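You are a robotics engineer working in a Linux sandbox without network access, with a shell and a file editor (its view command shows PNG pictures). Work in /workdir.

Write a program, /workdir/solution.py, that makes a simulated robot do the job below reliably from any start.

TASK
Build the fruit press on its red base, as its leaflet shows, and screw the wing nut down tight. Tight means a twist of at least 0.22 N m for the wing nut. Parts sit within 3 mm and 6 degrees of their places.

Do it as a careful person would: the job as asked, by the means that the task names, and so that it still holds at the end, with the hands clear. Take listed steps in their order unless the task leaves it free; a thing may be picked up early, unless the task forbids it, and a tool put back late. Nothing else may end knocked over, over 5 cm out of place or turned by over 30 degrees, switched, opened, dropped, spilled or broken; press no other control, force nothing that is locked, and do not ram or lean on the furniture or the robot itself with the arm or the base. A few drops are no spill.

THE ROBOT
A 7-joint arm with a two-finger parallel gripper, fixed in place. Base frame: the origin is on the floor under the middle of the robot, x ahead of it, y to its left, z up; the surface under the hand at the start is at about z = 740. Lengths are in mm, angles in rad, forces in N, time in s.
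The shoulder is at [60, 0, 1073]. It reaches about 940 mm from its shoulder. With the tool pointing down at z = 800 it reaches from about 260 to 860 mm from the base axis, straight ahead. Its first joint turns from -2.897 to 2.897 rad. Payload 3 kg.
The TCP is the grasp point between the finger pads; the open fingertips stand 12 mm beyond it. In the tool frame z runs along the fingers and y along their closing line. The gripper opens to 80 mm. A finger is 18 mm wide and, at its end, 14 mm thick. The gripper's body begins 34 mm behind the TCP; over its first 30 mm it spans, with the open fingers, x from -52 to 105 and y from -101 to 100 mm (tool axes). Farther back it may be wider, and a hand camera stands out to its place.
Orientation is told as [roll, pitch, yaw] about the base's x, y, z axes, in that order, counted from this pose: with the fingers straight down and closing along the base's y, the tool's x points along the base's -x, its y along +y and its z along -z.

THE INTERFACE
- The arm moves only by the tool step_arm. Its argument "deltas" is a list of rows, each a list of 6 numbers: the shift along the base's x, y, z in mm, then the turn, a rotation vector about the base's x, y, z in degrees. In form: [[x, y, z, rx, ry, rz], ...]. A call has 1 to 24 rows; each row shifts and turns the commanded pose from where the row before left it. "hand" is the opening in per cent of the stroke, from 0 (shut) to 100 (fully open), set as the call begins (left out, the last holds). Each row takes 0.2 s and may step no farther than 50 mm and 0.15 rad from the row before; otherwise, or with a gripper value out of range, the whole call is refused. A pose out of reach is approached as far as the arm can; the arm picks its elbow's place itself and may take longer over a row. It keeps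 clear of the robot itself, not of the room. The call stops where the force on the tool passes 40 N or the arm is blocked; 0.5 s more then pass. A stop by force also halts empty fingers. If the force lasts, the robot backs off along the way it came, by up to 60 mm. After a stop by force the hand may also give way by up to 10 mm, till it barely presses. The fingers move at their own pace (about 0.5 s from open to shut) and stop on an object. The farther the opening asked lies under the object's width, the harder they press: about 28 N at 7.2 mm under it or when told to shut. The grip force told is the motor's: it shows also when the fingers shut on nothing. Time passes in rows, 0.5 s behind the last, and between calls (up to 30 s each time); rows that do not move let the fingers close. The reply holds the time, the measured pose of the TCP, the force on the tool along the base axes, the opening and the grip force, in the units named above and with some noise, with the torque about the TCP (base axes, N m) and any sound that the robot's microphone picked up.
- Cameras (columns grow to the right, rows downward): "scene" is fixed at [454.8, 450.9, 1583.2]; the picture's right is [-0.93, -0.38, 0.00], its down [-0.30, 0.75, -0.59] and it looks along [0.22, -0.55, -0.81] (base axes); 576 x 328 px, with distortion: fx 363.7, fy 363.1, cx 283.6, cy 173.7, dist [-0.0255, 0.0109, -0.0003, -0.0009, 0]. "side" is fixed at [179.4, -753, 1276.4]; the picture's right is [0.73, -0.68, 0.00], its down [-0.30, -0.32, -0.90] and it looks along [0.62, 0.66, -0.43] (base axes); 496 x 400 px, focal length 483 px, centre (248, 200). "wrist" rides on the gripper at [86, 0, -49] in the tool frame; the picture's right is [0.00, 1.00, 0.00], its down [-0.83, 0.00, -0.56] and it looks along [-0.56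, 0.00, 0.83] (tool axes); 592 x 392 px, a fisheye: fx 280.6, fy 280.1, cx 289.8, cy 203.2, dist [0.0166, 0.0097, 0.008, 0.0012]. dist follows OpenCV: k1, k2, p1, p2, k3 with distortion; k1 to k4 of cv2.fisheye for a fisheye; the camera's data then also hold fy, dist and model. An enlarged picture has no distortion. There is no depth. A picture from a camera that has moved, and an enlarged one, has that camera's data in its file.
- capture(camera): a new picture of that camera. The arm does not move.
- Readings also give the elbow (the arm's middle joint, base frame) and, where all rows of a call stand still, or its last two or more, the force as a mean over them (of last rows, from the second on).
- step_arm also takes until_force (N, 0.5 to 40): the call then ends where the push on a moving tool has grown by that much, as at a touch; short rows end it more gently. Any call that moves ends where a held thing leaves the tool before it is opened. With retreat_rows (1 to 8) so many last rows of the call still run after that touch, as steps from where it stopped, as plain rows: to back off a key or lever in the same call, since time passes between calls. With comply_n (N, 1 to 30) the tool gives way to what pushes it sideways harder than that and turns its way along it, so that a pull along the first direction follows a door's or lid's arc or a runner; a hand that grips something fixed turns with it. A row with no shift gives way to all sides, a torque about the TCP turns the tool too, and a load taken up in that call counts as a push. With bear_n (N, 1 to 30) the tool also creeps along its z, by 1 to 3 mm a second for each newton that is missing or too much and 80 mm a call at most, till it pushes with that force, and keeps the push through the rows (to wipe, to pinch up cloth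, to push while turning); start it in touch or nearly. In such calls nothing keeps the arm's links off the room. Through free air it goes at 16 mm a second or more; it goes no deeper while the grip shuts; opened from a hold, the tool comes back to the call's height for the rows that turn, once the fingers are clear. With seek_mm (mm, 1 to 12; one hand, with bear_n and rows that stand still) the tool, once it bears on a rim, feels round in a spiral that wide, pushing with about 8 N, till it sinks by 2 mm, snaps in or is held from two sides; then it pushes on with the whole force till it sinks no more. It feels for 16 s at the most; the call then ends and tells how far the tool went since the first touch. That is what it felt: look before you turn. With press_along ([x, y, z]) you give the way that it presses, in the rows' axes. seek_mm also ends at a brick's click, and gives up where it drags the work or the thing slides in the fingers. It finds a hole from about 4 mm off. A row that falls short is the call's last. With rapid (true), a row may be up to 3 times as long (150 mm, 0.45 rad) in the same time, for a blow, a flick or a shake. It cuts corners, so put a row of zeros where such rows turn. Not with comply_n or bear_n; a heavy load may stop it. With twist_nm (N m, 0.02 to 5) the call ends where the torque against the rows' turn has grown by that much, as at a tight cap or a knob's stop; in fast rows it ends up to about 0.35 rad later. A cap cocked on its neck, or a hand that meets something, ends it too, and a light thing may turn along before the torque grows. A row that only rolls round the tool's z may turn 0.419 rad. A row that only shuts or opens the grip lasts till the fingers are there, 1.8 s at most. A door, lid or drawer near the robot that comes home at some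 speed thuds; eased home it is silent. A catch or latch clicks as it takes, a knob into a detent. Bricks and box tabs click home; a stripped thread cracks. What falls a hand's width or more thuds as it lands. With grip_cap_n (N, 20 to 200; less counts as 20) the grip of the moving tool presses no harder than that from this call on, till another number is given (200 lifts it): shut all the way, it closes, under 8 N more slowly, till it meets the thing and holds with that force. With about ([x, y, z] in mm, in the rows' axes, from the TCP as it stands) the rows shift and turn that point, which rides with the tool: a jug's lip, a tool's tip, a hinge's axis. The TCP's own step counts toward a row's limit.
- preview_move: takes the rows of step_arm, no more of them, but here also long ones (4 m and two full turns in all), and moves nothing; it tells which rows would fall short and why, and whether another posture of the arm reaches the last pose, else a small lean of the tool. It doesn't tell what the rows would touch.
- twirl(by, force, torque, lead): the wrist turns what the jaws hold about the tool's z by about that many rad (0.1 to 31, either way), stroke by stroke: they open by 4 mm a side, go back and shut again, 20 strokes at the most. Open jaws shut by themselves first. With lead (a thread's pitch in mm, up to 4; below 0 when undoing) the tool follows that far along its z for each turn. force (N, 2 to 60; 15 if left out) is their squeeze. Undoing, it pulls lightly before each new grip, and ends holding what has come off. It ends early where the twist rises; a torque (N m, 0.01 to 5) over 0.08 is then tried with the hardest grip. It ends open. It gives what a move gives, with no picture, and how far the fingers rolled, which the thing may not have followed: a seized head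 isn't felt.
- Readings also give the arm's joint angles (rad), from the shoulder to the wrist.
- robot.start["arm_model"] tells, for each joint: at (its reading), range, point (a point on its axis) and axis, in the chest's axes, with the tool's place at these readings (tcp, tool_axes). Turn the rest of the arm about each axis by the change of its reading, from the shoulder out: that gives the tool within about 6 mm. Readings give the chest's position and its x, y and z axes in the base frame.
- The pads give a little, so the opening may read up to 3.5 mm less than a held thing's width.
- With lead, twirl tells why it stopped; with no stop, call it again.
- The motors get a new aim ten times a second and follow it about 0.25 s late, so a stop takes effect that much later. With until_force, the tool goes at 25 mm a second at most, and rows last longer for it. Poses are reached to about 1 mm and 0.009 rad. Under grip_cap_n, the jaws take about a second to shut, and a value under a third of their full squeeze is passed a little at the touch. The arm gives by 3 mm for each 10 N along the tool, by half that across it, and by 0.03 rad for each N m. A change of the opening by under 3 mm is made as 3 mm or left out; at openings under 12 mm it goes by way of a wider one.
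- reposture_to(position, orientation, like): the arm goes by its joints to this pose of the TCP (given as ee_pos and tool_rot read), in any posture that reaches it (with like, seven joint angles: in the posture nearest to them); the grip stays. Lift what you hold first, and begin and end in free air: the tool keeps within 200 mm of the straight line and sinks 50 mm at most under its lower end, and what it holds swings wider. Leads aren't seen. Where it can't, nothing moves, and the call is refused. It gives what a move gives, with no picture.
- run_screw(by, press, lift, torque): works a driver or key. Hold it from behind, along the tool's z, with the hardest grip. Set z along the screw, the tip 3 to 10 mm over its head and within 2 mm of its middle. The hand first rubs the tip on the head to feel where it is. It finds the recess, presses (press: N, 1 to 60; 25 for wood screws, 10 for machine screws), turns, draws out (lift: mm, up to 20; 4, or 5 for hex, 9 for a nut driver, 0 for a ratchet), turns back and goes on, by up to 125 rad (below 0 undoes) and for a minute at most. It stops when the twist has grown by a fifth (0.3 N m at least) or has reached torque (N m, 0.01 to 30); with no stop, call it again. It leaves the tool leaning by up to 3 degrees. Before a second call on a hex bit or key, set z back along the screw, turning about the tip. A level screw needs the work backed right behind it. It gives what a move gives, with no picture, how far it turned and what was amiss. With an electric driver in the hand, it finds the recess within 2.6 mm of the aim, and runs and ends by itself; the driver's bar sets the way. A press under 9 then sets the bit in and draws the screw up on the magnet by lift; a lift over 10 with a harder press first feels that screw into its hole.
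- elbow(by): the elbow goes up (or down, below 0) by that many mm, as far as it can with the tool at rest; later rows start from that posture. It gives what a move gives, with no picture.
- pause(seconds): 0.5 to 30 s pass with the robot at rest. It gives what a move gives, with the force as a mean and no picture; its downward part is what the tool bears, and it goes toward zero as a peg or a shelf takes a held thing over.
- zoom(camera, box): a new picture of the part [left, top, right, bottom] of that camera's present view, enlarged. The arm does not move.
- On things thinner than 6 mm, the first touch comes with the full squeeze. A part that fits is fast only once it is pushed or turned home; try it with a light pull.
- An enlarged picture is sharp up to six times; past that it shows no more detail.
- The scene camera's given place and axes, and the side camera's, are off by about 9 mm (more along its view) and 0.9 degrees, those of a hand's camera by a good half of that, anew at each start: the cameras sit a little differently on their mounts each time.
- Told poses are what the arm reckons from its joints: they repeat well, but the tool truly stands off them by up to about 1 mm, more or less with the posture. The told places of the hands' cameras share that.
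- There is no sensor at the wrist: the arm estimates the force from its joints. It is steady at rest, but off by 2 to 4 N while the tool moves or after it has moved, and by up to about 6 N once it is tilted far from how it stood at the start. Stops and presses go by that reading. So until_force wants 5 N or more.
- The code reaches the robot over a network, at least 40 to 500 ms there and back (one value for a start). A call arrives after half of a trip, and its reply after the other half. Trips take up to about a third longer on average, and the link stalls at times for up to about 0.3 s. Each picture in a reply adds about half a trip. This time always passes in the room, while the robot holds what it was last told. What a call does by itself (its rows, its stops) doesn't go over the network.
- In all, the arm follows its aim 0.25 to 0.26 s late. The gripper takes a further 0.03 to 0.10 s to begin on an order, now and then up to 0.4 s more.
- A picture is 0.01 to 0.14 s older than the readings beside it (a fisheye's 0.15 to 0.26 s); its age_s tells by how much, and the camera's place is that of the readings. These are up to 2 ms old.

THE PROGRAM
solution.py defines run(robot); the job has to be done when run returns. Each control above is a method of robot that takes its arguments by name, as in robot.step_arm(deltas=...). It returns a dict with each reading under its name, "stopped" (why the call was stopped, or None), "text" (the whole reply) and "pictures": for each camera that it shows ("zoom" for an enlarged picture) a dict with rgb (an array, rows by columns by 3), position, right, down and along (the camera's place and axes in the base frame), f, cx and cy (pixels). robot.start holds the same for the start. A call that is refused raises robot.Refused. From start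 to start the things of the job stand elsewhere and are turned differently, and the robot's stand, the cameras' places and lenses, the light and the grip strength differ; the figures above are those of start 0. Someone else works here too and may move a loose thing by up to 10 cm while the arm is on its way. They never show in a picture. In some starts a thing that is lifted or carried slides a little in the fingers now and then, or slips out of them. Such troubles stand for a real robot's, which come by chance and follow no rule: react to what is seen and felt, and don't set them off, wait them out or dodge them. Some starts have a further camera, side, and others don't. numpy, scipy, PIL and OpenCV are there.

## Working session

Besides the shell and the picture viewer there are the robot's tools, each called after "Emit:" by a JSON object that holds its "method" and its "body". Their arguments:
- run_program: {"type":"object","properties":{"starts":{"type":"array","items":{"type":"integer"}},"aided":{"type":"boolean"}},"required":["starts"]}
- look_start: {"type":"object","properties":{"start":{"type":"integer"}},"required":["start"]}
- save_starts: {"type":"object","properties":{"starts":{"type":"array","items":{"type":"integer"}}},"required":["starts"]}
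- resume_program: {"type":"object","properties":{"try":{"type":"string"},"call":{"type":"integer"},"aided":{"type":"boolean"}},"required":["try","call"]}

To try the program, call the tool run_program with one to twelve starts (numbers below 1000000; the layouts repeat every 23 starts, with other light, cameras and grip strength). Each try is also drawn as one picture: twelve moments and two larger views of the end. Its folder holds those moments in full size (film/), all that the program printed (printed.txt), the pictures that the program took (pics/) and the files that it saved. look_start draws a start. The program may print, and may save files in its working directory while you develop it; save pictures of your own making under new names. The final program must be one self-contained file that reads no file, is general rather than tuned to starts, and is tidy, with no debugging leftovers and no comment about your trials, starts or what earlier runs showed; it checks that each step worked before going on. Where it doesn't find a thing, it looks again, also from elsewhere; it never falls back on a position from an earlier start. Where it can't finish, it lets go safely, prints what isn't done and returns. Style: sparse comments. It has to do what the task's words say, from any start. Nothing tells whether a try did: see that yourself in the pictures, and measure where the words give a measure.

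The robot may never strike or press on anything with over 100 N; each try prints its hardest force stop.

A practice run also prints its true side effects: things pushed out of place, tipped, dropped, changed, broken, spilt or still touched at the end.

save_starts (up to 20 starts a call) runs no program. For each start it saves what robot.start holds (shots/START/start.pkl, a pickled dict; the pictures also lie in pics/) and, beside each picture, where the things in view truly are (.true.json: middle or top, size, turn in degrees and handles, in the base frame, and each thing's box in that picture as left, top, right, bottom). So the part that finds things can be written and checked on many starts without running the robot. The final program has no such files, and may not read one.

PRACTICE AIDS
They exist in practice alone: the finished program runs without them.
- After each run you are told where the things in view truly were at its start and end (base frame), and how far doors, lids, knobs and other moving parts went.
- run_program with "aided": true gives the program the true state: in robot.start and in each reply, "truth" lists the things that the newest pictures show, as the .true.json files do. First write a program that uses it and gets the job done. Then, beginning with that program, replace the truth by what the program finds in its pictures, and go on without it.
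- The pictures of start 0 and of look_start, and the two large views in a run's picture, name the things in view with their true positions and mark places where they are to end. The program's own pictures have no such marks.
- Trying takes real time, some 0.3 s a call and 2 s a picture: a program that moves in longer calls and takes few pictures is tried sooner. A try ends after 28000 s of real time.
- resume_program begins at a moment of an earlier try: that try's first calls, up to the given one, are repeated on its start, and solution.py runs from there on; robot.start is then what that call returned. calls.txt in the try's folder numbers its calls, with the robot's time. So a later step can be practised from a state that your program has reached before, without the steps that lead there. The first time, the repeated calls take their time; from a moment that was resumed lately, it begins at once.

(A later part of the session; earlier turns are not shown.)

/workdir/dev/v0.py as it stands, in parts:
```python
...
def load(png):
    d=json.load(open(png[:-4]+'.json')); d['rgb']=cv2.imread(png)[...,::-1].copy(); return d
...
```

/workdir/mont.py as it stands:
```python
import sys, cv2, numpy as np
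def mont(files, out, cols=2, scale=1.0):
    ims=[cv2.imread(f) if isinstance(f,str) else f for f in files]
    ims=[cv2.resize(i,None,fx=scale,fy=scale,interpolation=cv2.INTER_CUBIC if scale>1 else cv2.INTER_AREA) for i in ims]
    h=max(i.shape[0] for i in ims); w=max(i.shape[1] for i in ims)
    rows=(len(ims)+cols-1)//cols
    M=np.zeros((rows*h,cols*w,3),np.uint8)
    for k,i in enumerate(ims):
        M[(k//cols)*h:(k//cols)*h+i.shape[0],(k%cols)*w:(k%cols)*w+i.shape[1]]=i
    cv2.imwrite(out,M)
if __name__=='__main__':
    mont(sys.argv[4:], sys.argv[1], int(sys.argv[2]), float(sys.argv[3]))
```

```bash
cd /workdir; ls runs/008_start1 runs/008_start1/pics | head -60; head -30 runs/008_start1/calls.txt; grep -n "go \|NOTE" runs/008_start1/printed.txt | head -150
```

```text
runs/008_start1:
calls.txt
film
film.png
log.pkl
pics
printed.txt
solution.py

runs/008_start1/pics:
000_scene.json
000_scene.png
000_side.json
000_side.png
000_wrist.json
000_wrist.png
011_zoom.json
011_zoom.png
017_zoom.json
017_zoom.png
030_zoom.json
030_zoom.png
047_zoom.json
047_zoom.png
065_zoom.json
065_zoom.png
083_zoom.json
083_zoom.png
099_zoom.json
099_zoom.png
114_zoom.json
114_zoom.png
130_zoom.json
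130_zoom.png
145_zoom.json
145_zoom.png
161_zoom.json
161_zoom.png
177_zoom.json
177_zoom.png
191_zoom.json
191_zoom.png
196_zoom.json
196_zoom.png
207_zoom.json
207_zoom.png
209_zoom.json
209_zoom.png
214_zoom.json
214_zoom.png
227_zoom.json
227_zoom.png
232_zoom.json
232_zoom.png
235_wrist.json
235_wrist.png
1 1.7 s step_arm
2 3.6 s step_arm
3 5.6 s step_arm
4 7.3 s step_arm
5 9.2 s step_arm
6 10.9 s step_arm
7 13.8 s step_arm
8 15.7 s step_arm
9 16.1 s zoom
10 21.1 s step_arm
11 22.6 s step_arm
12 23.9 s step_arm
13 24.3 s zoom
14 25.7 s step_arm
15 27.6 s step_arm
16 29.1 s step_arm
17 31.4 s step_arm
18 33.1 s step_arm
19 35.2 s step_arm
20 36.9 s step_arm
21 38.9 s step_arm
22 40.6 s step_arm
23 41.0 s zoom
24 43.7 s step_arm
25 45.3 s step_arm
26 47.2 s step_arm
27 48.5 s step_arm
28 50.8 s step_arm
29 52.3 s step_arm
30 54.6 s step_arm
1:go [ 380.2 -284.1  970. ] [0. 0. 0.] err [-0.5  0.6 -0.1] [ 2. -2.  2.] F [1.4, 0.1, -1.1] [0.16, 0.1, -0.08] op 40.0 0.0 t 1.7
2:go [ 380.2 -284.1  781. ] [0. 0. 0.] err [-0.3  1.1 -0.3] [0. 0. 0.] F [0.0, -1.1, -0.4] [0.15, -0.17, -0.04] op 40.0 0.1 t 3.6
3:go [ 380.2 -284.1  756. ] [0. 0. 0.] err [-0.1  0.3  0. ] [0. 0. 0.] F [0.8, 1.2, -0.5] [-0.03, -0.01, 0.09] op 40.0 0.1 t 5.6
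4:go [ 380.2 -284.1  756. ] [0. 0. 0.] err [0.  0.3 0. ] [ 0. -2.  0.] F [0.8, 0.9, -0.7] [0.02, 0.0, 0.09] op 21.4 23.6 t 7.3
5:go [ 380.2 -284.1  800. ] [0. 0. 0.] err [-0.6  0.6  0.3] [0. 0. 0.] F [0.7, 0.8, -4.0] [-0.16, 0.04, -0.04] op 21.4 22.5 t 9.2
6:go [ 380.2 -284.1  960. ] [0. 0. 0.] err [-0.6 -0.1 -0.2] [2. 0. 0.] F [1.0, 0.4, -1.5] [0.02, 0.16, -0.09] op 21.4 23.4 t 10.9
7:go [ 611.1 -150.3  960. ] [0. 0. 0.] err [-0.76 -1.06 -0.3 ] [ 0. -2.  0.] F [0.1, 1.1, -2.2] [-0.08, -0.03, 0.16] op 21.4 22.4 t 13.8
8:go [ 611.1 -150.3  930. ] [0. 0. 0.] err [-0.06  0.64  0.6 ] [ 0. -2.  0.] F [0.5, 0.8, -2.2] [-0.02, -0.21, -0.05] op 21.4 22.8 t 15.7
9:go [ 611.1 -150.3  873. ] [0. 0. 0.] err [0.24 0.04 0.2 ] [0. 0. 0.] F [0.1, -0.1, -1.1] [0.03, -0.1, 0.19] op 21.4 22.9 t 21.1
10:go [ 611.1 -150.3  873. ] [0. 0. 0.] err [0.34 0.14 0.4 ] [ 0. -2.  0.] F [0.1, 0.0, -0.1] [0.03, -0.09, 0.2] op 26.4 0.0 t 22.6
11:go [ 611.1 -150.3  960. ] [0. 0. 0.] err [-0.36  0.34  0.8 ] [ 0. -4.  0.] F [0.5, 0.0, -1.6] [-0.01, -0.14, -0.01] op 26.4 0.1 t 23.9
12:go [ 611.1 -150.3  970. ] [0. 0. 0.] err [-0.26  0.24  0.1 ] [ 0. -2.  0.] F [0.1, -0.5, -2.8] [0.02, -0.18, 0.05] op 26.4 0.0 t 25.7
13:go [600.9  61.2 970. ] [-0.61  0.    0.  ] err [-0.11  0.6  -0.2 ] [-5. -2. -5.] F [-0.5, -0.3, -0.9] [-0.04, -0.1, 0.11] op 26.4 0.0 t 27.6
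14:go [600.9  61.2 850. ] [-0.61  0.    0.  ] err [0.69 0.7  0.9 ] [-3. -0. -0.] F [0.0, -0.1, -0.3] [0.11, -0.06, -0.08] op 26.4 0.0 t 29.1
15:go [600.9  61.2 829. ] [-0.61  0.    0.  ] err [ 0.29  0.7  -0.1 ] [-3. -1. -0.] F [1.1, -1.5, 0.1] [0.12, 0.03, 0.03] op 26.4 0.1 t 31.4
16:go [600.9  61.2 829. ] [-0.61  0.    0.  ] err [0.19 0.7  0.1 ] [-3. -1. -0.] F [1.1, -1.4, 0.2] [0.11, 0.02, 0.04] op 21.6 22.9 t 33.1
17:go [600.9  61.2 860. ] [-0.61  0.    0.  ] err [-0.41  0.3   0.3 ] [-3. -1. -0.] F [0.9, -0.8, -1.4] [0.14, 0.02, -0.11] op 21.6 23.2 t 35.2
18:go [ 600.9   61.2 1010. ] [-0.61  0.    0.  ] err [-0.91  0.2   0.4 ] [-3. -0. -0.] F [1.0, -0.9, -1.7] [0.17, -0.09, -0.13] op 21.6 22.0 t 36.9
19:go [ 565.1 -150.3 1010. ] [0. 0. 0.] err [-0.36  0.14  0.6 ] [ 2. -2. -5.] F [0.1, 0.5, -1.4] [0.05, 0.04, -0.06] op 21.6 23.5 t 38.9
20:go [ 565.1 -150.3  872. ] [0. 0. 0.] err [ 0.14 -0.06  0.8 ] [ 0. -2.  2.] F [0.4, 0.8, -1.5] [-0.15, -0.16, -0.07] op 21.6 23.2 t 40.6
21:go [ 565.1 -150.3  857. ] [0. 0. 0.] err [ 0.04 -0.16  0.7 ] [0. 0. 2.] F [1.4, -0.5, 0.3] [-0.07, 0.11, -0.06] op 21.6 22.8 t 43.7
22:go [ 565.1 -150.3  857. ] [0. 0. 0.] err [-0.06 -0.16  0.6 ] [0. 0. 2.] F [1.4, -0.5, 0.5] [-0.08, 0.1, -0.06] op 26.4 0.1 t 45.3
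23:go [ 565.1 -150.3  900. ] [0. 0. 0.] err [-0.06 -0.16  0.4 ] [0. 0. 2.] F [0.4, 0.6, -0.3] [-0.05, -0.12, -0.04] op 26.4 0.0 t 47.2
24:go [ 565.1 -150.3  970. ] [0. 0. 0.] err [0.34 0.54 0.6 ] [ 0. -2.  2.] F [0.8, 0.6, -1.1] [-0.11, -0.08, -0.02] op 26.4 0.1 t 48.5
25:go [622.7  92.3 970. ] [-0.61  0.    0.  ] err [-0.1   0.17  0.3 ] [2. 3. 4.] F [0.4, -0.7, -1.2] [0.13, -0.03, -0.02] op 26.4 0.1 t 50.8
26:go [622.7  92.3 850. ] [-0.61  0.    0.  ] err [ 0.4  -0.23  0.9 ] [3. 1. 2.] F [0.3, 1.0, -0.9] [-0.27, -0.06, 0.0] op 26.4 0.0 t 52.3
27:go [622.7  92.3 829. ] [-0.61  0.    0.  ] err [0.1  0.37 0.2 ] [2. 2. 2.] F [0.7, 0.8, -0.4] [-0.13, -0.01, 0.03] op 26.4 0.0 t 54.6
28:go [622.7  92.3 829. ] [-0.61  0.    0.  ] err [-0.1   0.37  0.3 ] [2. 2. 2.] F [0.7, 0.8, -0.2] [-0.12, -0.02, 0.02] op 21.6 23.7 t 56.3
29:go [622.7  92.3 860. ] [-0.61  0.    0.  ] err [0.5  0.37 0.1 ] [2. 2. 2.] F [-0.2, -0.3, -2.1] [0.06, -0.07, -0.02] op 21.6 23.2 t 58.4
30:go [ 622.7   92.3 1010. ] [-0.61  0.    0.  ] err [-0.6   0.27  0.6 ] [1. 4. 2.] F [1.9, -0.5, -2.7] [0.07, 0.26, 0.08] op 21.6 23.2 t 60.1
31:go [ 596.8 -194.1 1010. ] [1.26 0.   0.  ] err [ 0.45 -0.01  0.  ] [ 4. -1. -9.] F [1.1, 0.2, -0.9] [0.09, 0.21, -0.06] op 21.6 23.1 t 64.1
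32:go [ 596.8 -194.1  872. ] [1.26 0.   0.  ] err [ 0.35 -0.71  0.7 ] [ 3. -2. -2.] F [0.5, 0.0, -0.1] [-0.11, 0.0, 0.11] op 21.6 23.1 t 65.8
33:go [ 596.8 -194.1  857. ] [1.26 0.   0.  ] err [ 0.55 -0.61  0.3 ] [ 4. -1.  0.] F [0.2, 0.8, 0.0] [-0.11, -0.17, 0.32] op 21.6 23.6 t 68.9
34:go [ 596.8 -194.1  857. ] [1.26 0.   0.  ] err [ 0.55 -0.61  0.5 ] [ 4. -1.  0.] F [0.0, 0.5, 0.2] [-0.12, -0.18, 0.31] op 26.4 0.0 t 70.6
35:go [ 596.8 -194.1  900. ] [1.26 0.   0.  ] err [ 0.45 -0.31 -0.4 ] [ 4. -1.  0.] F [1.7, 0.3, -1.9] [0.06, 0.07, -0.07] op 26.4 0.1 t 72.6
36:go [ 596.8 -194.1  970. ] [1.26 0.   0.  ] err [-0.35 -0.41  0.1 ] [ 4. -1.  0.] F [0.4, -0.3, 0.0] [0.03, 0.05, -0.19] op 26.4 0.0 t 73.9
37:go [644.5 123.5 970. ] [-0.61  0.    0.  ] err [ 0.62  0.43 -0.2 ] [ 1.  4. -5.] F [1.8, -1.6, -2.3] [0.16, 0.04, 0.03] op 26.4 0.0 t 78.0
38:go [644.5 123.5 850. ] [-0.61  0.    0.  ] err [1.12 0.33 1.  ] [ 2.  2. -2.] F [0.2, -0.9, -0.1] [0.11, 0.02, 0.1] op 26.4 0.1 t 79.5
39:   NOTE ["stopped in row 5: the force on the tool changed by as much as was asked; the commanded pose now lies on the row's line, as far along as the tool got"]
40:go [644.5 123.5 829. ] [-0.61  0.    0.  ] err [ 1.92  0.33 14.5 ] [ 7. -5. -0.] F [1.2, 0.2, 0.1] [0.04, 0.03, 0.02] op 26.4 0.1 t 81.5
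41:go [644.5 123.5 843.5] [-0.61  0.    0.  ] err [0.92 0.93 0.5 ] [ 1.  2. -2.] F [2.4, 0.0, 2.1] [0.11, 0.08, 0.0] op 0.0 16.3 t 83.2
42:go [644.5 123.5 860. ] [-0.61  0.    0.  ] err [ 0.52  0.53 -0.4 ] [ 2.  2. -0.] F [1.1, 0.7, -2.6] [0.08, 0.07, -0.1] op 0.0 16.4 t 84.7
43:go [ 644.5  123.5 1010. ] [-0.61  0.    0.  ] err [ 0.42  0.43 -0.3 ] [ 0.  4. -0.] F [0.0, -1.0, -2.0] [0.12, -0.05, -0.1] op 0.0 15.6 t 86.5
44:go [ 648.3 -177.4 1010. ] [2.51 0.   0.  ] err [ 2.23  0.78 -0.4 ] [-4. -2.  2.] F [1.1, 0.3, -0.6] [-0.01, 0.0, -0.09] op 0.0 15.9 t 93.4
45:go [ 648.3 -177.4  872. ] [2.51 0.   0.  ] err [ 2.13  1.08 -0.9 ] [-2.  1. -0.] F [1.3, -0.8, -0.8] [0.12, 0.13, -0.08] op 0.0 15.8 t 95.2
46:go [ 648.3 -177.4  857. ] [2.51 0.   0.  ] err [ 1.93  0.88 -0.8 ] [-2.  1.  2.] F [0.8, -1.3, 0.5] [0.12, 0.07, 0.03] op 0.0 16.3 t 98.3
47:go [ 648.3 -177.4  857. ] [2.51 0.   0.  ] err [ 1.93  0.88 -0.6 ] [-2.  1.  2.] F [0.8, -1.3, 0.6] [0.13, 0.06, 0.03] op 26.0 0.0 t 100.0
48:go [ 648.3 -177.4  900. ] [2.51 0.   0.  ] err [ 1.73  0.98 -0.8 ] [-2.  1.  2.] F [-0.3, -0.4, -2.5] [-0.06, -0.2, -0.14] op 26.0 0.0 t 101.9
49:go [ 648.3 -177.4  970. ] [2.51 0.   0.  ] err [ 1.53  1.18 -1.2 ] [-2.  0.  2.] F [0.3, 0.3, -1.7] [0.05, 0.04, -0.06] op 26.0 0.1 t 103.2
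50:go [666.3 154.6 970. ] [-0.61  0.    0.  ] err [ 1.43  1.1  -0.5 ] [ 1. -3. -2.] F [0.8, -0.6, -1.4] [0.15, -0.09, -0.05] op 26.0 0.0 t 110.1
51:go [666.3 154.6 850. ] [-0.61  0.    0.  ] err [ 1.63  1.9  -0.7 ] [ 1.  2. -0.] F [0.4, -0.4, 0.5] [0.02, -0.03, 0.09] op 26.0 0.1 t 111.6
52:   NOTE ["stopped in row 5: the force on the tool changed by as much as was asked; the commanded pose now lies on the row's line, as far along as the tool got"]
53:go [666.3 154.6 829. ] [-0.61  0.    0.  ] err [ 2.23  2.2  14.5 ] [ 2.  1. -0.] F [-0.3, -0.8, -0.3] [0.19, -0.01, 0.02] op 26.0 0.1 t 113.5
54:go [666.3 154.6 843.5] [-0.61  0.    0.  ] err [1.33 1.8  0.7 ] [ 1. -1. -0.] F [1.0, -0.8, 1.0] [0.21, -0.01, 0.05] op 0.0 18.2 t 115.2
55:go [666.3 154.6 860. ] [-0.61  0.    0.  ] err [1.03 1.7  0.1 ] [ 1. -1. -0.] F [0.4, 0.3, -1.2] [-0.1, 0.06, -0.04] op 0.0 18.7 t 116.7
56:go [ 666.3  154.6 1010. ] [-0.61  0.    0.  ] err [ 0.83  2.   -0.3 ] [ 1.  2. -0.] F [0.7, 0.0, -2.5] [0.14, 0.11, -0.17] op 0.0 17.9 t 118.5
57:go [ 648.3 -123.3 1010. ] [0.63 0.   0.  ] err [1.43 1.7  0.  ] [2. 2. 4.] F [0.9, 0.7, -0.2] [0.18, 0.1, 0.11] op 0.0 18.2 t 121.4
58:go [ 648.3 -123.3  872. ] [0.63 0.   0.  ] err [ 1.83  1.9  -0.1 ] [ 2.  1. -2.] F [1.0, 1.1, -1.1] [-0.13, 0.08, 0.02] op 0.0 18.3 t 123.1
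59:go [ 648.3 -123.3  857. ] [0.63 0.   0.  ] err [1.63 2.   0.4 ] [ 2.  1. -2.] F [1.1, -0.9, 0.0] [0.18, 0.15, 0.0] op 0.0 18.3 t 126.2
60:go [ 648.3 -123.3  857. ] [0.63 0.   0.  ] err [ 1.43  1.9  -0.5 ] [ 2.  1. -2.] F [1.7, 0.5, 0.0] [0.09, 0.2, 0.0] op 26.0 0.1 t 127.9
61:go [ 648.3 -123.3  900. ] [0.63 0.   0.  ] err [ 1.23  1.6  -0.5 ] [ 2.  1. -2.] F [2.1, 0.7, -1.8] [-0.09, 0.23, -0.04] op 26.0 0.1 t 129.8
62:go [ 648.3 -123.3  970. ] [0.63 0.   0.  ] err [0.83 1.2  0.1 ] [ 2.  1. -2.] F [0.3, -0.7, -1.8] [0.07, -0.04, -0.06] op 26.0 0.0 t 131.2
63:go [688.1 185.7 970. ] [-0.61  0.    0.  ] err [ 1.44  1.36 -0.4 ] [-6. -0. -5.] F [1.0, -0.2, -0.8] [-0.04, -0.06, -0.06] op 26.0 0.1 t 134.1
64:go [688.1 185.7 850. ] [-0.61  0.    0.  ] err [1.64 1.86 0.3 ] [-3. -0. -0.] F [1.0, -0.2, -0.8] [0.08, 0.04, 0.01] op 26.0 0.0 t 135.7
65:go [688.1 185.7 829. ] [-0.61  0.    0.  ] err [ 1.84  1.86 -0.5 ] [-3. -0. -0.] F [0.7, 0.0, -0.6] [0.02, -0.05, 0.0] op 26.0 0.1 t 138.0
66:go [688.1 185.7 829. ] [-0.61  0.    0.  ] err [ 1.94  1.86 -0.3 ] [-4. -2. -0.] F [0.7, 0.1, -0.4] [0.01, -0.06, 0.0] op 21.6 22.9 t 139.8
67:go [688.1 185.7 860. ] [-0.61  0.    0.  ] err [1.54 1.66 0.1 ] [-4. -2. -0.] F [-0.4, -1.0, -1.9] [0.15, -0.05, -0.07] op 21.6 22.8 t 141.8
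68:go [ 688.1  185.7 1010. ] [-0.61  0.    0.  ] err [1.14 1.96 0.5 ] [-4. -1.  2.] F [0.0, 0.1, -2.2] [0.17, -0.02, -0.16] op 21.6 22.7 t 143.6
69:go [ 596.8 -106.6 1010. ] [-1.26  0.    0.  ] err [1.15 0.39 0.4 ] [ 0.  0. -0.] F [0.8, 0.0, -0.8] [0.1, 0.23, 0.05] op 21.6 23.2 t 145.9
70:go [ 596.8 -106.6  872. ] [-1.26  0.    0.  ] err [ 1.75  1.39 -0.7 ] [-1. -3.  2.] F [0.9, -0.7, -0.3] [0.18, -0.04, 0.1] op 21.6 23.2 t 147.7
71:   NOTE ["stopped in row 7: the force on the tool changed by as much as was asked; the commanded pose now lies on the row's line, as far along as the tool got"]
72:go [ 596.8 -106.6  857. ] [-1.26  0.    0.  ] err [1.85 1.09 8.7 ] [0. 0. 2.] F [0.7, -0.3, 0.7] [0.13, -0.03, 0.12] op 21.6 23.2 t 150.5
73:go [ 596.8 -106.6  865.7] [-1.26  0.    0.  ] err [ 1.85  1.09 -0.1 ] [-2. -1.  2.] F [1.2, -0.1, -0.2] [0.14, -0.07, 0.13] op 26.4 0.1 t 152.3
74:go [ 596.8 -106.6  900. ] [-1.26  0.    0.  ] err [ 1.65  1.39 -0.2 ] [-2. -1.  2.] F [0.8, 0.7, -2.5] [0.03, -0.06, 0.0] op 26.4 0.2 t 154.0
75:go [ 596.8 -106.6  970. ] [-1.26  0.    0.  ] err [ 1.55  1.59 -0.3 ] [-2. -1.  2.] F [-0.5, 0.2, -1.6] [0.01, -0.12, -0.15] op 26.4 0.2 t 155.3
76:go [638.6  34.8 970. ] [-0.61  0.    0.  ] err [ 2.2   1.07 -0.7 ] [-1. -4. -0.] F [0.9, -1.2, -0.9] [0.04, 0.07, 0.07] op 26.4 0.0 t 157.2
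77:go [638.6  34.8 850. ] [-0.61  0.    0.  ] err [ 2.9   0.97 -0.7 ] [ 0.  0. -1.] F [-0.6, -0.3, -0.1] [0.04, -0.15, 0.11] op 26.4 0.1 t 158.8
78:   NOTE ["stopped in row 6: the force on the tool changed by as much as was asked; the commanded pose now lies on the row's line, as far along as the tool got"]
79:go [638.6  34.8 834. ] [-0.61  0.    0.  ] err [2.9  1.17 9.6 ] [ 2. -1. -1.] F [0.6, -1.7, 0.6] [0.23, 0.01, -0.06] op 26.4 0.1 t 160.8
80:go [638.6  34.8 843.6] [-0.61  0.    0.  ] err [2.5  1.77 0.7 ] [ 3. -2. -2.] F [1.5, 0.1, 1.5] [0.07, 0.07, 0.02] op 0.0 15.9 t 162.6
81:go [638.6  34.8 860. ] [-0.61  0.    0.  ] err [ 2.6   1.37 -0.5 ] [ 2. -1. -2.] F [0.4, -0.1, -1.6] [0.03, 0.08, -0.11] op 0.0 15.9 t 164.2
82:go [ 638.6   34.8 1010. ] [-0.61  0.    0.  ] err [2.2  1.57 0.4 ] [ 0. -3. -2.] F [0.5, -1.0, -0.9] [0.17, 0.01, -0.02] op 0.0 16.2 t 165.9
83:go [ 573.8 -123.3 1010. ] [-0.63  0.    0.  ] err [ 1.75  1.5  -0.3 ] [ 1. -3.  5.] F [0.6, 0.5, -1.8] [-0.03, 0.13, -0.06] op 0.0 16.1 t 167.7
84:go [ 573.8 -123.3  877. ] [-0.63  0.    0.  ] err [ 1.85  1.4  -0.3 ] [0. 0. 3.] F [0.9, -0.2, -0.7] [0.01, 0.08, 0.01] op 0.0 16.4 t 169.2
85:go [ 573.8 -123.3  867.5] [-0.63  0.    0.  ] err [ 1.95  1.3  -0.5 ] [-1. -2.  3.] F [0.7, 1.3, 0.3] [-0.11, -0.01, 0.15] op 0.0 16.8 t 171.7
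86:go [ 573.8 -123.3  867.5] [-0.63  0.    0.  ] err [1.85 0.6  1.7 ] [ 0. -5.  3.] F [-1.9, -0.7, 4.3] [-0.02, -0.17, 0.07] op 25.6 0.1 t 173.4
87:go [ 573.8 -123.3  900. ] [-0.63  0.    0.  ] err [ 1.75  1.4  -0.6 ] [-1. -2.  5.] F [0.4, -0.1, -3.3] [0.05, 0.06, -0.23] op 26.0 0.1 t 175.2
88:go [ 573.8 -123.3  970. ] [-0.63  0.    0.  ] err [ 1.75  1.5  -0.2 ] [-3. -0.  5.] F [1.3, 0.5, -2.5] [-0.07, 0.11, 0.13] op 26.0 0.1 t 176.4
89:go [660.4  66.  970. ] [-0.61  0.    0.  ] err [ 2.52  1.04 -0.5 ] [ 2. -4. -0.] F [1.4, 0.9, -1.4] [-0.16, 0.02, 0.0] op 26.0 0.1 t 179.1
90:go [660.4  66.  850. ] [-0.61  0.    0.  ] err [ 1.82  1.64 -0.1 ] [ 2. -1.  2.] F [1.5, -0.7, -0.9] [0.11, 0.05, -0.08] op 26.0 0.1 t 181.4
91:   NOTE ["stopped in row 6: the force on the tool changed by as much as was asked; the commanded pose now lies on the row's line, as far along as the tool got"]
92:go [660.4  66.  834. ] [-0.61  0.    0.  ] err [3.32 2.04 9.5 ] [ 3. -2. -0.] F [0.6, -0.9, -0.1] [0.11, -0.07, 0.01] op 26.0 0.1 t 183.4
93:go [660.4  66.  843.5] [-0.61  0.    0.  ] err [1.82 2.54 1.1 ] [ 3. -2.  2.] F [-0.2, 0.2, 0.6] [0.08, -0.22, -0.07] op 0.0 17.9 t 185.2
94:go [660.4  66.  860. ] [-0.61  0.    0.  ] err [ 1.82  2.14 -0.5 ] [ 2. -1.  2.] F [0.1, 0.2, -2.1] [0.13, -0.13, -0.12] op 0.0 18.2 t 186.7
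95:go [ 660.4   66.  1010. ] [-0.61  0.    0.  ] err [1.82 1.64 0.  ] [ 2. -1. -0.] F [0.6, 1.1, -2.2] [0.05, -0.01, 0.01] op 0.0 18.0 t 188.6
96:go [ 573.8 -177.4 1010. ] [0.63 0.   0.  ] err [ 1.55  1.88 -0.7 ] [0. 3. 4.] F [1.6, -0.8, -1.1] [0.18, 0.05, 0.09] op 0.0 18.0 t 191.6
97:go [ 573.8 -177.4  877. ] [0.63 0.   0.  ] err [ 1.55  1.58 -0.2 ] [-0.  4. -0.] F [0.1, -1.3, -1.3] [0.05, 0.05, 0.03] op 0.0 18.4 t 193.3
98:go [ 573.8 -177.4  867.5] [0.63 0.   0.  ] err [1.95 2.78 0.3 ] [ 0.  3. -0.] F [0.0, 0.1, 1.0] [-0.01, 0.08, 0.08] op 0.0 18.0 t 196.0
99:go [ 573.8 -177.4  867.5] [0.63 0.   0.  ] err [1.95 2.48 0.7 ] [ 0.  3. -0.] F [1.1, 0.3, 0.4] [0.04, 0.18, -0.03] op 26.0 0.1 t 197.7
100:go [ 573.8 -177.4  900. ] [0.63 0.   0.  ] err [ 1.35  2.68 -0.2 ] [-1.  2. -0.] F [0.9, 0.1, -2.3] [0.03, 0.21, -0.06] op 26.0 0.0 t 199.4
101:go [ 573.8 -177.4  970. ] [0.63 0.   0.  ] err [ 0.95  2.48 -0.1 ] [-1.  2. -0.] F [-0.1, 0.0, -1.2] [-0.12, -0.17, -0.03] op 26.0 0.1 t 200.8
102:go [682.2  97.1 970. ] [-0.61  0.    0.  ] err [ 1.63  1.61 -0.8 ] [-4.  4. -2.] F [-0.1, -1.3, -1.7] [0.1, -0.16, 0.11] op 26.0 0.1 t 203.7
103:go [682.2  97.1 850. ] [-0.61  0.    0.  ] err [ 1.23  1.31 -0.1 ] [-0.  3.  2.] F [0.0, -0.6, 0.4] [0.09, -0.1, 0.05] op 26.0 0.0 t 205.2
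104:   NOTE ["stopped in row 6: the force on the tool changed by as much as was asked; the commanded pose now lies on the row's line, as far along as the tool got"]
105:go [682.2  97.1 834. ] [-0.61  0.    0.  ] err [1.53 2.11 9.3 ] [ 4. -3.  4.] F [-0.7, -0.6, 0.7] [0.08, -0.14, 0.05] op 25.8 0.1 t 207.2
106:go [682.2  97.1 843.3] [-0.61  0.    0.  ] err [2.23 2.61 1.3 ] [0. 0. 2.] F [0.7, 1.0, 2.6] [-0.09, -0.07, 0.07] op 0.0 17.9 t 208.9
107:go [682.2  97.1 860. ] [-0.61  0.    0.  ] err [ 1.13  1.81 -0.4 ] [-2.  1.  3.] F [-0.3, -0.3, -2.2] [0.07, -0.24, -0.08] op 0.0 17.7 t 210.5
108:go [ 682.2   97.1 1010. ] [-0.61  0.    0.  ] err [1.43 2.11 0.2 ] [-2.  1.  3.] F [-0.1, -0.7, -2.3] [0.04, 0.0, -0.15] op 0.0 18.2 t 212.2
109:go [ 625.3 -194.1 1010. ] [1.88 0.   0.  ] err [1.83 1.09 0.2 ] [ 3. -4.  3.] F [0.4, 0.3, -1.1] [-0.04, -0.08, -0.01] op 0.0 18.0 t 217.1
110:go [ 625.3 -194.1  877. ] [1.88 0.   0.  ] err [2.83 1.59 0.8 ] [ 1. -3. -2.] F [0.3, -0.4, -1.8] [0.13, 0.04, 0.01] op 0.0 18.0 t 219.4
111:go [ 625.3 -194.1  867.5] [1.88 0.   0.  ] err [ 2.03  0.89 -0.6 ] [ 1. -3. -2.] F [0.6, 0.7, -0.3] [0.14, 0.11, 0.01] op 0.0 18.1 t 222.7
112:go [ 625.3 -194.1  867.5] [1.88 0.   0.  ] err [2.83 0.59 1.2 ] [ 1. -3. -2.] F [1.3, -0.1, 1.3] [0.12, 0.19, -0.03] op 25.8 0.0 t 224.4
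113:go [ 625.3 -194.1  900. ] [1.88 0.   0.  ] err [ 1.73  0.39 -0.4 ] [ 1. -3. -2.] F [1.5, 0.7, -2.3] [0.05, 0.11, -0.07] op 26.0 0.1 t 226.1
114:go [ 625.3 -194.1  970. ] [1.88 0.   0.  ] err [ 1.63  0.99 -0.6 ] [ 1. -3. -2.] F [1.7, 0.0, -1.3] [0.05, 0.06, -0.16] op 26.0 0.1 t 227.4
115:go [704.  128.2 970. ] [-0.61  0.    0.  ] err [ 1.04  0.77 -1.  ] [-3. -0. -3.] F [0.6, -1.1, -0.7] [0.25, -0.17, 0.01] op 26.0 0.0 t 232.4
116:go [704.  128.2 850. ] [-0.61  0.    0.  ] err [ 1.94  0.57 -0.6 ] [ 0.  0. -0.] F [-0.3, -0.3, 0.1] [-0.11, -0.11, -0.12] op 26.0 0.1 t 233.9
117:   NOTE ["stopped in row 6: the force on the tool changed by as much as was asked; the commanded pose now lies on the row's line, as far along as the tool got"]
118:go [704.  128.2 834. ] [-0.61  0.    0.  ] err [2.14 1.07 9.2 ] [ 0.  0. -0.] F [1.8, -0.3, 0.1] [-0.06, 0.07, -0.05] op 26.0 0.1 t 235.9
119:go [704.  128.2 843.2] [-0.61  0.    0.  ] err [1.14 0.17 0.9 ] [ 0.  0. -0.] F [2.1, -1.1, 1.3] [0.02, 0.19, -0.09] op 0.0 18.1 t 237.6
120:go [704.  128.2 860. ] [-0.61  0.    0.  ] err [ 1.44  0.57 -0.1 ] [0. 0. 2.] F [0.3, -0.6, -3.1] [-0.01, -0.04, -0.27] op 0.0 18.0 t 239.1
121:go [ 704.   128.2 1010. ] [-0.61  0.    0.  ] err [ 1.24  0.57 -0.3 ] [-2.  1.  2.] F [1.6, -0.8, -2.5] [0.17, 0.16, 0.1] op 0.0 18.3 t 240.8
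122:go [ 657.1 -150.3 1010. ] [3.14 0.   0.  ] err [ 1.84  0.94 -0.6 ] [-2. -2. -0.] F [0.4, 1.2, -0.8] [-0.06, 0.05, 0.11] op 0.0 17.7 t 248.6
123:go [ 657.1 -150.3  877. ] [3.14 0.   0.  ] err [1.84 0.64 0.2 ] [-2. -2. -4.] F [-0.7, -0.3, -2.1] [-0.06, -0.05, -0.03] op 0.0 18.6 t 250.2
124:go [ 657.1 -150.3  867.5] [3.14 0.   0.  ] err [ 1.94  0.44 -0.4 ] [-2. -2. -4.] F [0.6, 0.2, -2.0] [-0.02, 0.11, 0.01] op 0.0 18.5 t 252.8
125:go [ 657.1 -150.3  867.5] [3.14 0.   0.  ] err [ 1.94  0.54 -0.2 ] [-2. -2. -4.] F [0.6, 0.2, -2.0] [0.0, 0.1, 0.01] op 26.0 0.0 t 254.5
126:go [ 657.1 -150.3  900. ] [3.14 0.   0.  ] err [ 1.84  0.64 -0.4 ] [-2. -2. -4.] F [1.2, -0.2, -2.2] [0.08, 0.11, -0.22] op 26.0 0.1 t 256.2
127:go [ 657.1 -150.3  970. ] [3.14 0.   0.  ] err [ 1.84  1.04 -0.3 ] [-4. -3. -4.] F [0.1, 0.5, -2.2] [-0.09, 0.01, 0.13] op 26.0 0.1 t 257.6
128:go [725.7 159.4 970. ] [-0.61  0.    0.  ] err [ 2.85  1.54 -0.1 ] [ 2. -0. -3.] F [0.1, -0.5, -1.7] [0.03, -0.04, 0.09] op 26.0 0.1 t 265.3
129:go [725.7 159.4 850. ] [-0.61  0.    0.  ] err [3.55 1.34 0.8 ] [ 4. -1. -0.] F [0.7, -0.2, -1.0] [0.01, 0.11, 0.01] op 26.0 0.1 t 266.8
130:go [725.7 159.4 834. ] [-0.61  0.    0.  ] err [ 3.05  1.14 -0.1 ] [ 3.  0. -0.] F [0.6, 1.0, -1.4] [-0.09, 0.13, 0.22] op 26.0 0.1 t 268.9
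131:go [725.7 159.4 834. ] [-0.61  0.    0.  ] err [ 2.95  1.14 -0.2 ] [ 3.  0. -0.] F [0.5, 1.1, -1.3] [-0.07, 0.13, 0.23] op 21.2 22.7 t 270.4
132:go [725.7 159.4 860. ] [-0.61  0.    0.  ] err [ 2.75  1.14 -0.6 ] [ 3.  0. -0.] F [0.2, -0.9, -3.3] [0.24, -0.07, 0.1] op 21.2 22.5 t 272.3
133:go [ 725.7  159.4 1010. ] [-0.61  0.    0.  ] err [2.55 0.94 0.1 ] [ 3.  0. -0.] F [0.6, 0.2, -1.6] [-0.14, 0.01, -0.06] op 21.2 23.1 t 274.0
134:go [ 625.3 -106.6 1010. ] [-1.88  0.    0.  ] err [ 3.63  1.69 -0.5 ] [1. 2. 1.] F [1.0, 0.6, -2.8] [-0.09, 0.09, 0.02] op 21.2 23.2 t 276.9
135:go [ 625.3 -106.6  877. ] [-1.88  0.    0.  ] err [ 2.93  0.99 -0.3 ] [1. 2. 3.] F [-0.6, -0.1, -1.5] [0.0, -0.12, 0.01] op 21.2 22.9 t 278.6
136:   NOTE ["stopped in row 5: the force on the tool changed by as much as was asked; the commanded pose now lies on the row's line, as far along as the tool got"]
137:go [ 625.3 -106.6  867.5] [-1.88  0.    0.  ] err [3.33 1.49 4.2 ] [1. 2. 3.] F [1.1, 1.2, -1.0] [-0.04, 0.1, 0.06] op 21.2 22.8 t 281.4
138:go [ 625.3 -106.6  871.7] [-1.88  0.    0.  ] err [3.23 1.49 0.  ] [1. 2. 3.] F [1.2, 1.0, -1.9] [-0.06, 0.1, 0.04] op 26.4 0.1 t 283.1
139:go [ 625.3 -106.6  900. ] [-1.88  0.    0.  ] err [3.13 1.39 0.2 ] [1. 2. 5.] F [-0.1, -0.4, -2.6] [0.12, -0.17, -0.22] op 26.4 0.1 t 284.6
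140:go [ 625.3 -106.6  970. ] [-1.88  0.    0.  ] err [ 3.13  1.19 -0.5 ] [1. 2. 3.] F [1.0, 0.0, -1.9] [0.09, -0.01, -0.04] op 26.4 0.1 t 285.9
141:go [ 558.7 -309.5  970. ] [0. 0. 0.] err [ 3.4  1.5 -0.1] [-2.  2.  2.] F [0.2, 0.5, -1.1] [-0.1, 0.08, -0.06] op 50.2 0.0 t 289.9
142:go [ 558.7 -309.5  790. ] [0. 0. 0.] err [ 3.8  1.6 -0.9] [-2.  3. -1.] F [0.1, -0.3, -1.1] [0.05, 0.01, -0.15] op 50.2 0.1 t 291.8
143:go [ 558.7 -309.5  765. ] [0. 0. 0.] err [3.8 1.7 0. ] [-2.  2. -1.] F [-0.3, 0.7, -0.2] [-0.09, -0.07, -0.1] op 50.2 0.0 t 293.6
144:go [ 558.7 -309.5  765. ] [0. 0. 0.] err [ 3.7  1.7 -0.1] [-2.  2. -1.] F [-0.4, 0.8, -0.1] [-0.07, -0.06, -0.09] op 28.8 22.5 t 295.4
145:go [ 558.7 -309.5  800. ] [0. 0. 0.] err [ 3.1  1.4 -0.4] [-2.  2. -1.] F [1.1, -0.6, -3.3] [-0.01, -0.03, -0.01] op 28.8 23.2 t 297.0
146:go [ 558.7 -309.5  960. ] [0. 0. 0.] err [ 3.9  2.  -0.2] [-2.  3. -1.] F [0.4, 0.0, -1.3] [0.0, -0.2, 0.03] op 28.8 23.1 t 298.8
147:go [ 611.1 -150.3  960. ] [0. 0. 0.] err [3.94 1.94 0.3 ] [0. 2. 0.] F [0.8, -0.2, -0.8] [-0.07, 0.0, -0.02] op 28.8 22.9 t 300.5
148:go [ 611.1 -150.3  930. ] [0. 0. 0.] err [3.64 1.64 0.3 ] [ 4.  2. -0.] F [1.6, 0.9, -0.1] [0.11, 0.11, 0.08] op 28.8 23.2 t 301.6
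149:   NOTE ["stopped in row 19: the force on the tool changed by as much as was asked; the commanded pose now lies on the row's line, as far along as the tool got"]
150:go [ 611.1 -150.3  873. ] [0. 0. 0.] err [4.54 0.54 8.8 ] [ 4.  2. -1.] F [0.1, -1.8, 2.5] [0.13, 0.01, 0.12] op 28.8 23.3 t 306.9
```

View /workdir/start0/pics/000_scene.png

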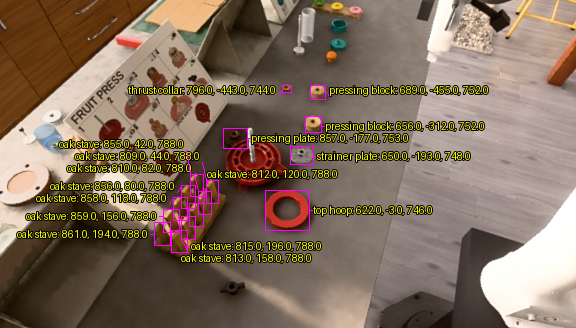

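View /workdir/start0/pics/000_wrist.png

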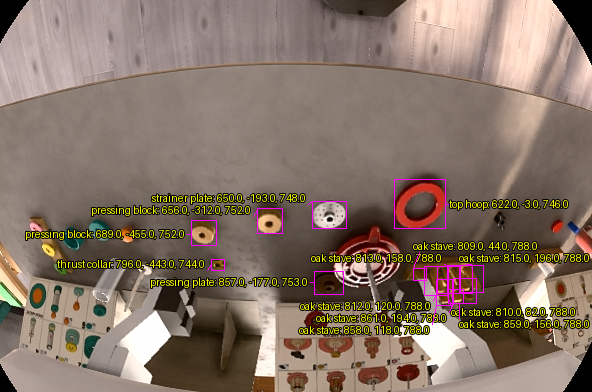

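```bash
cd /workdir; python3 - <<'E'
import json,glob,numpy as np
d=json.load(open('shots/1/pics/000_scene.true.json'))
print(json.dumps(d)[:900])
for s in range(12):
    T={}
    for f in glob.glob(f'shots/{s}/pics/*.true.json'):
        d=json.load(open(f)); d=d if isinstance(d,list) else d.get('things',d)
        for t in d:
            p=t.get('middle') or t.get('top'); T[(t['name'],round(p[0]),round(p[1]))]=p
    st=np.array([p for k,p in T.items() if 'stave' in k[0]])
    print(s,'staves',len(st),st.mean(0).round(),'maxr',np.hypot(st[:,0]-60,st[:,1]).max().round(),[(k[0].split()[-1][:3] if 'strainer' not in k[0] else 'str',k[1],k[2]) for k in T if 'stave' not in k[0]])
E
python3 mont.py pics/m1.png 4 0.6 runs/008_start1/pics/011_zoom.png runs/008_start1/pics/017_zoom.png runs/008_start1/pics/030_zoom.png runs/008_start1/pics/047_zoom.png runs/008_start1/pics/191_zoom.png runs/008_start1/pics/207_zoom.png runs/008_start1/pics/209_zoom.png runs/008_start1/pics/227_zoom.png
```

```text
{"time_s": 0.0, "things": [{"name": "oak stave", "centre": [688.0, 187.0, 788.0], "size": [10.0, 22.0, 85.0], "yaw": 145.0, "tilt": 0, "foot_top_z": [746.0, 831.0], "box": [157, 228, 175, 253]}, {"name": "oak stave", "centre": [666.0, 156.0, 788.0], "size": [10.0, 22.0, 85.0], "yaw": 145.0, "tilt": 0, "foot_top_z": [746.0, 831.0], "box": [175, 225, 191, 249]}, {"name": "oak stave", "centre": [644.0, 124.0, 788.0], "size": [10.0, 22.0, 85.0], "yaw": 145.0, "tilt": 0, "foot_top_z": [746.0, 831.0], "box": [193, 220, 207, 245]}, {"name": "oak stave", "centre": [622.0, 93.0, 788.0], "size": [10.0, 22.0, 85.0], "yaw": 145.0, "tilt": 0, "foot_top_z": [746.0, 831.0], "box": [210, 217, 224, 241]}, {"name": "oak stave", "centre": [600.0, 62.0, 788.0], "size": [10.0, 22.0, 85.0], "yaw": 145.0, "tilt":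 0, "foot_top_z": [746.0, 831.0], "box": [227, 214, 239, 238]}, {"name": "oak stave", "centre": [72Traceback (most recent call last):
  File "<stdin>", line 9, in <module>
TypeError: 'NoneType' object is not subscriptable
```

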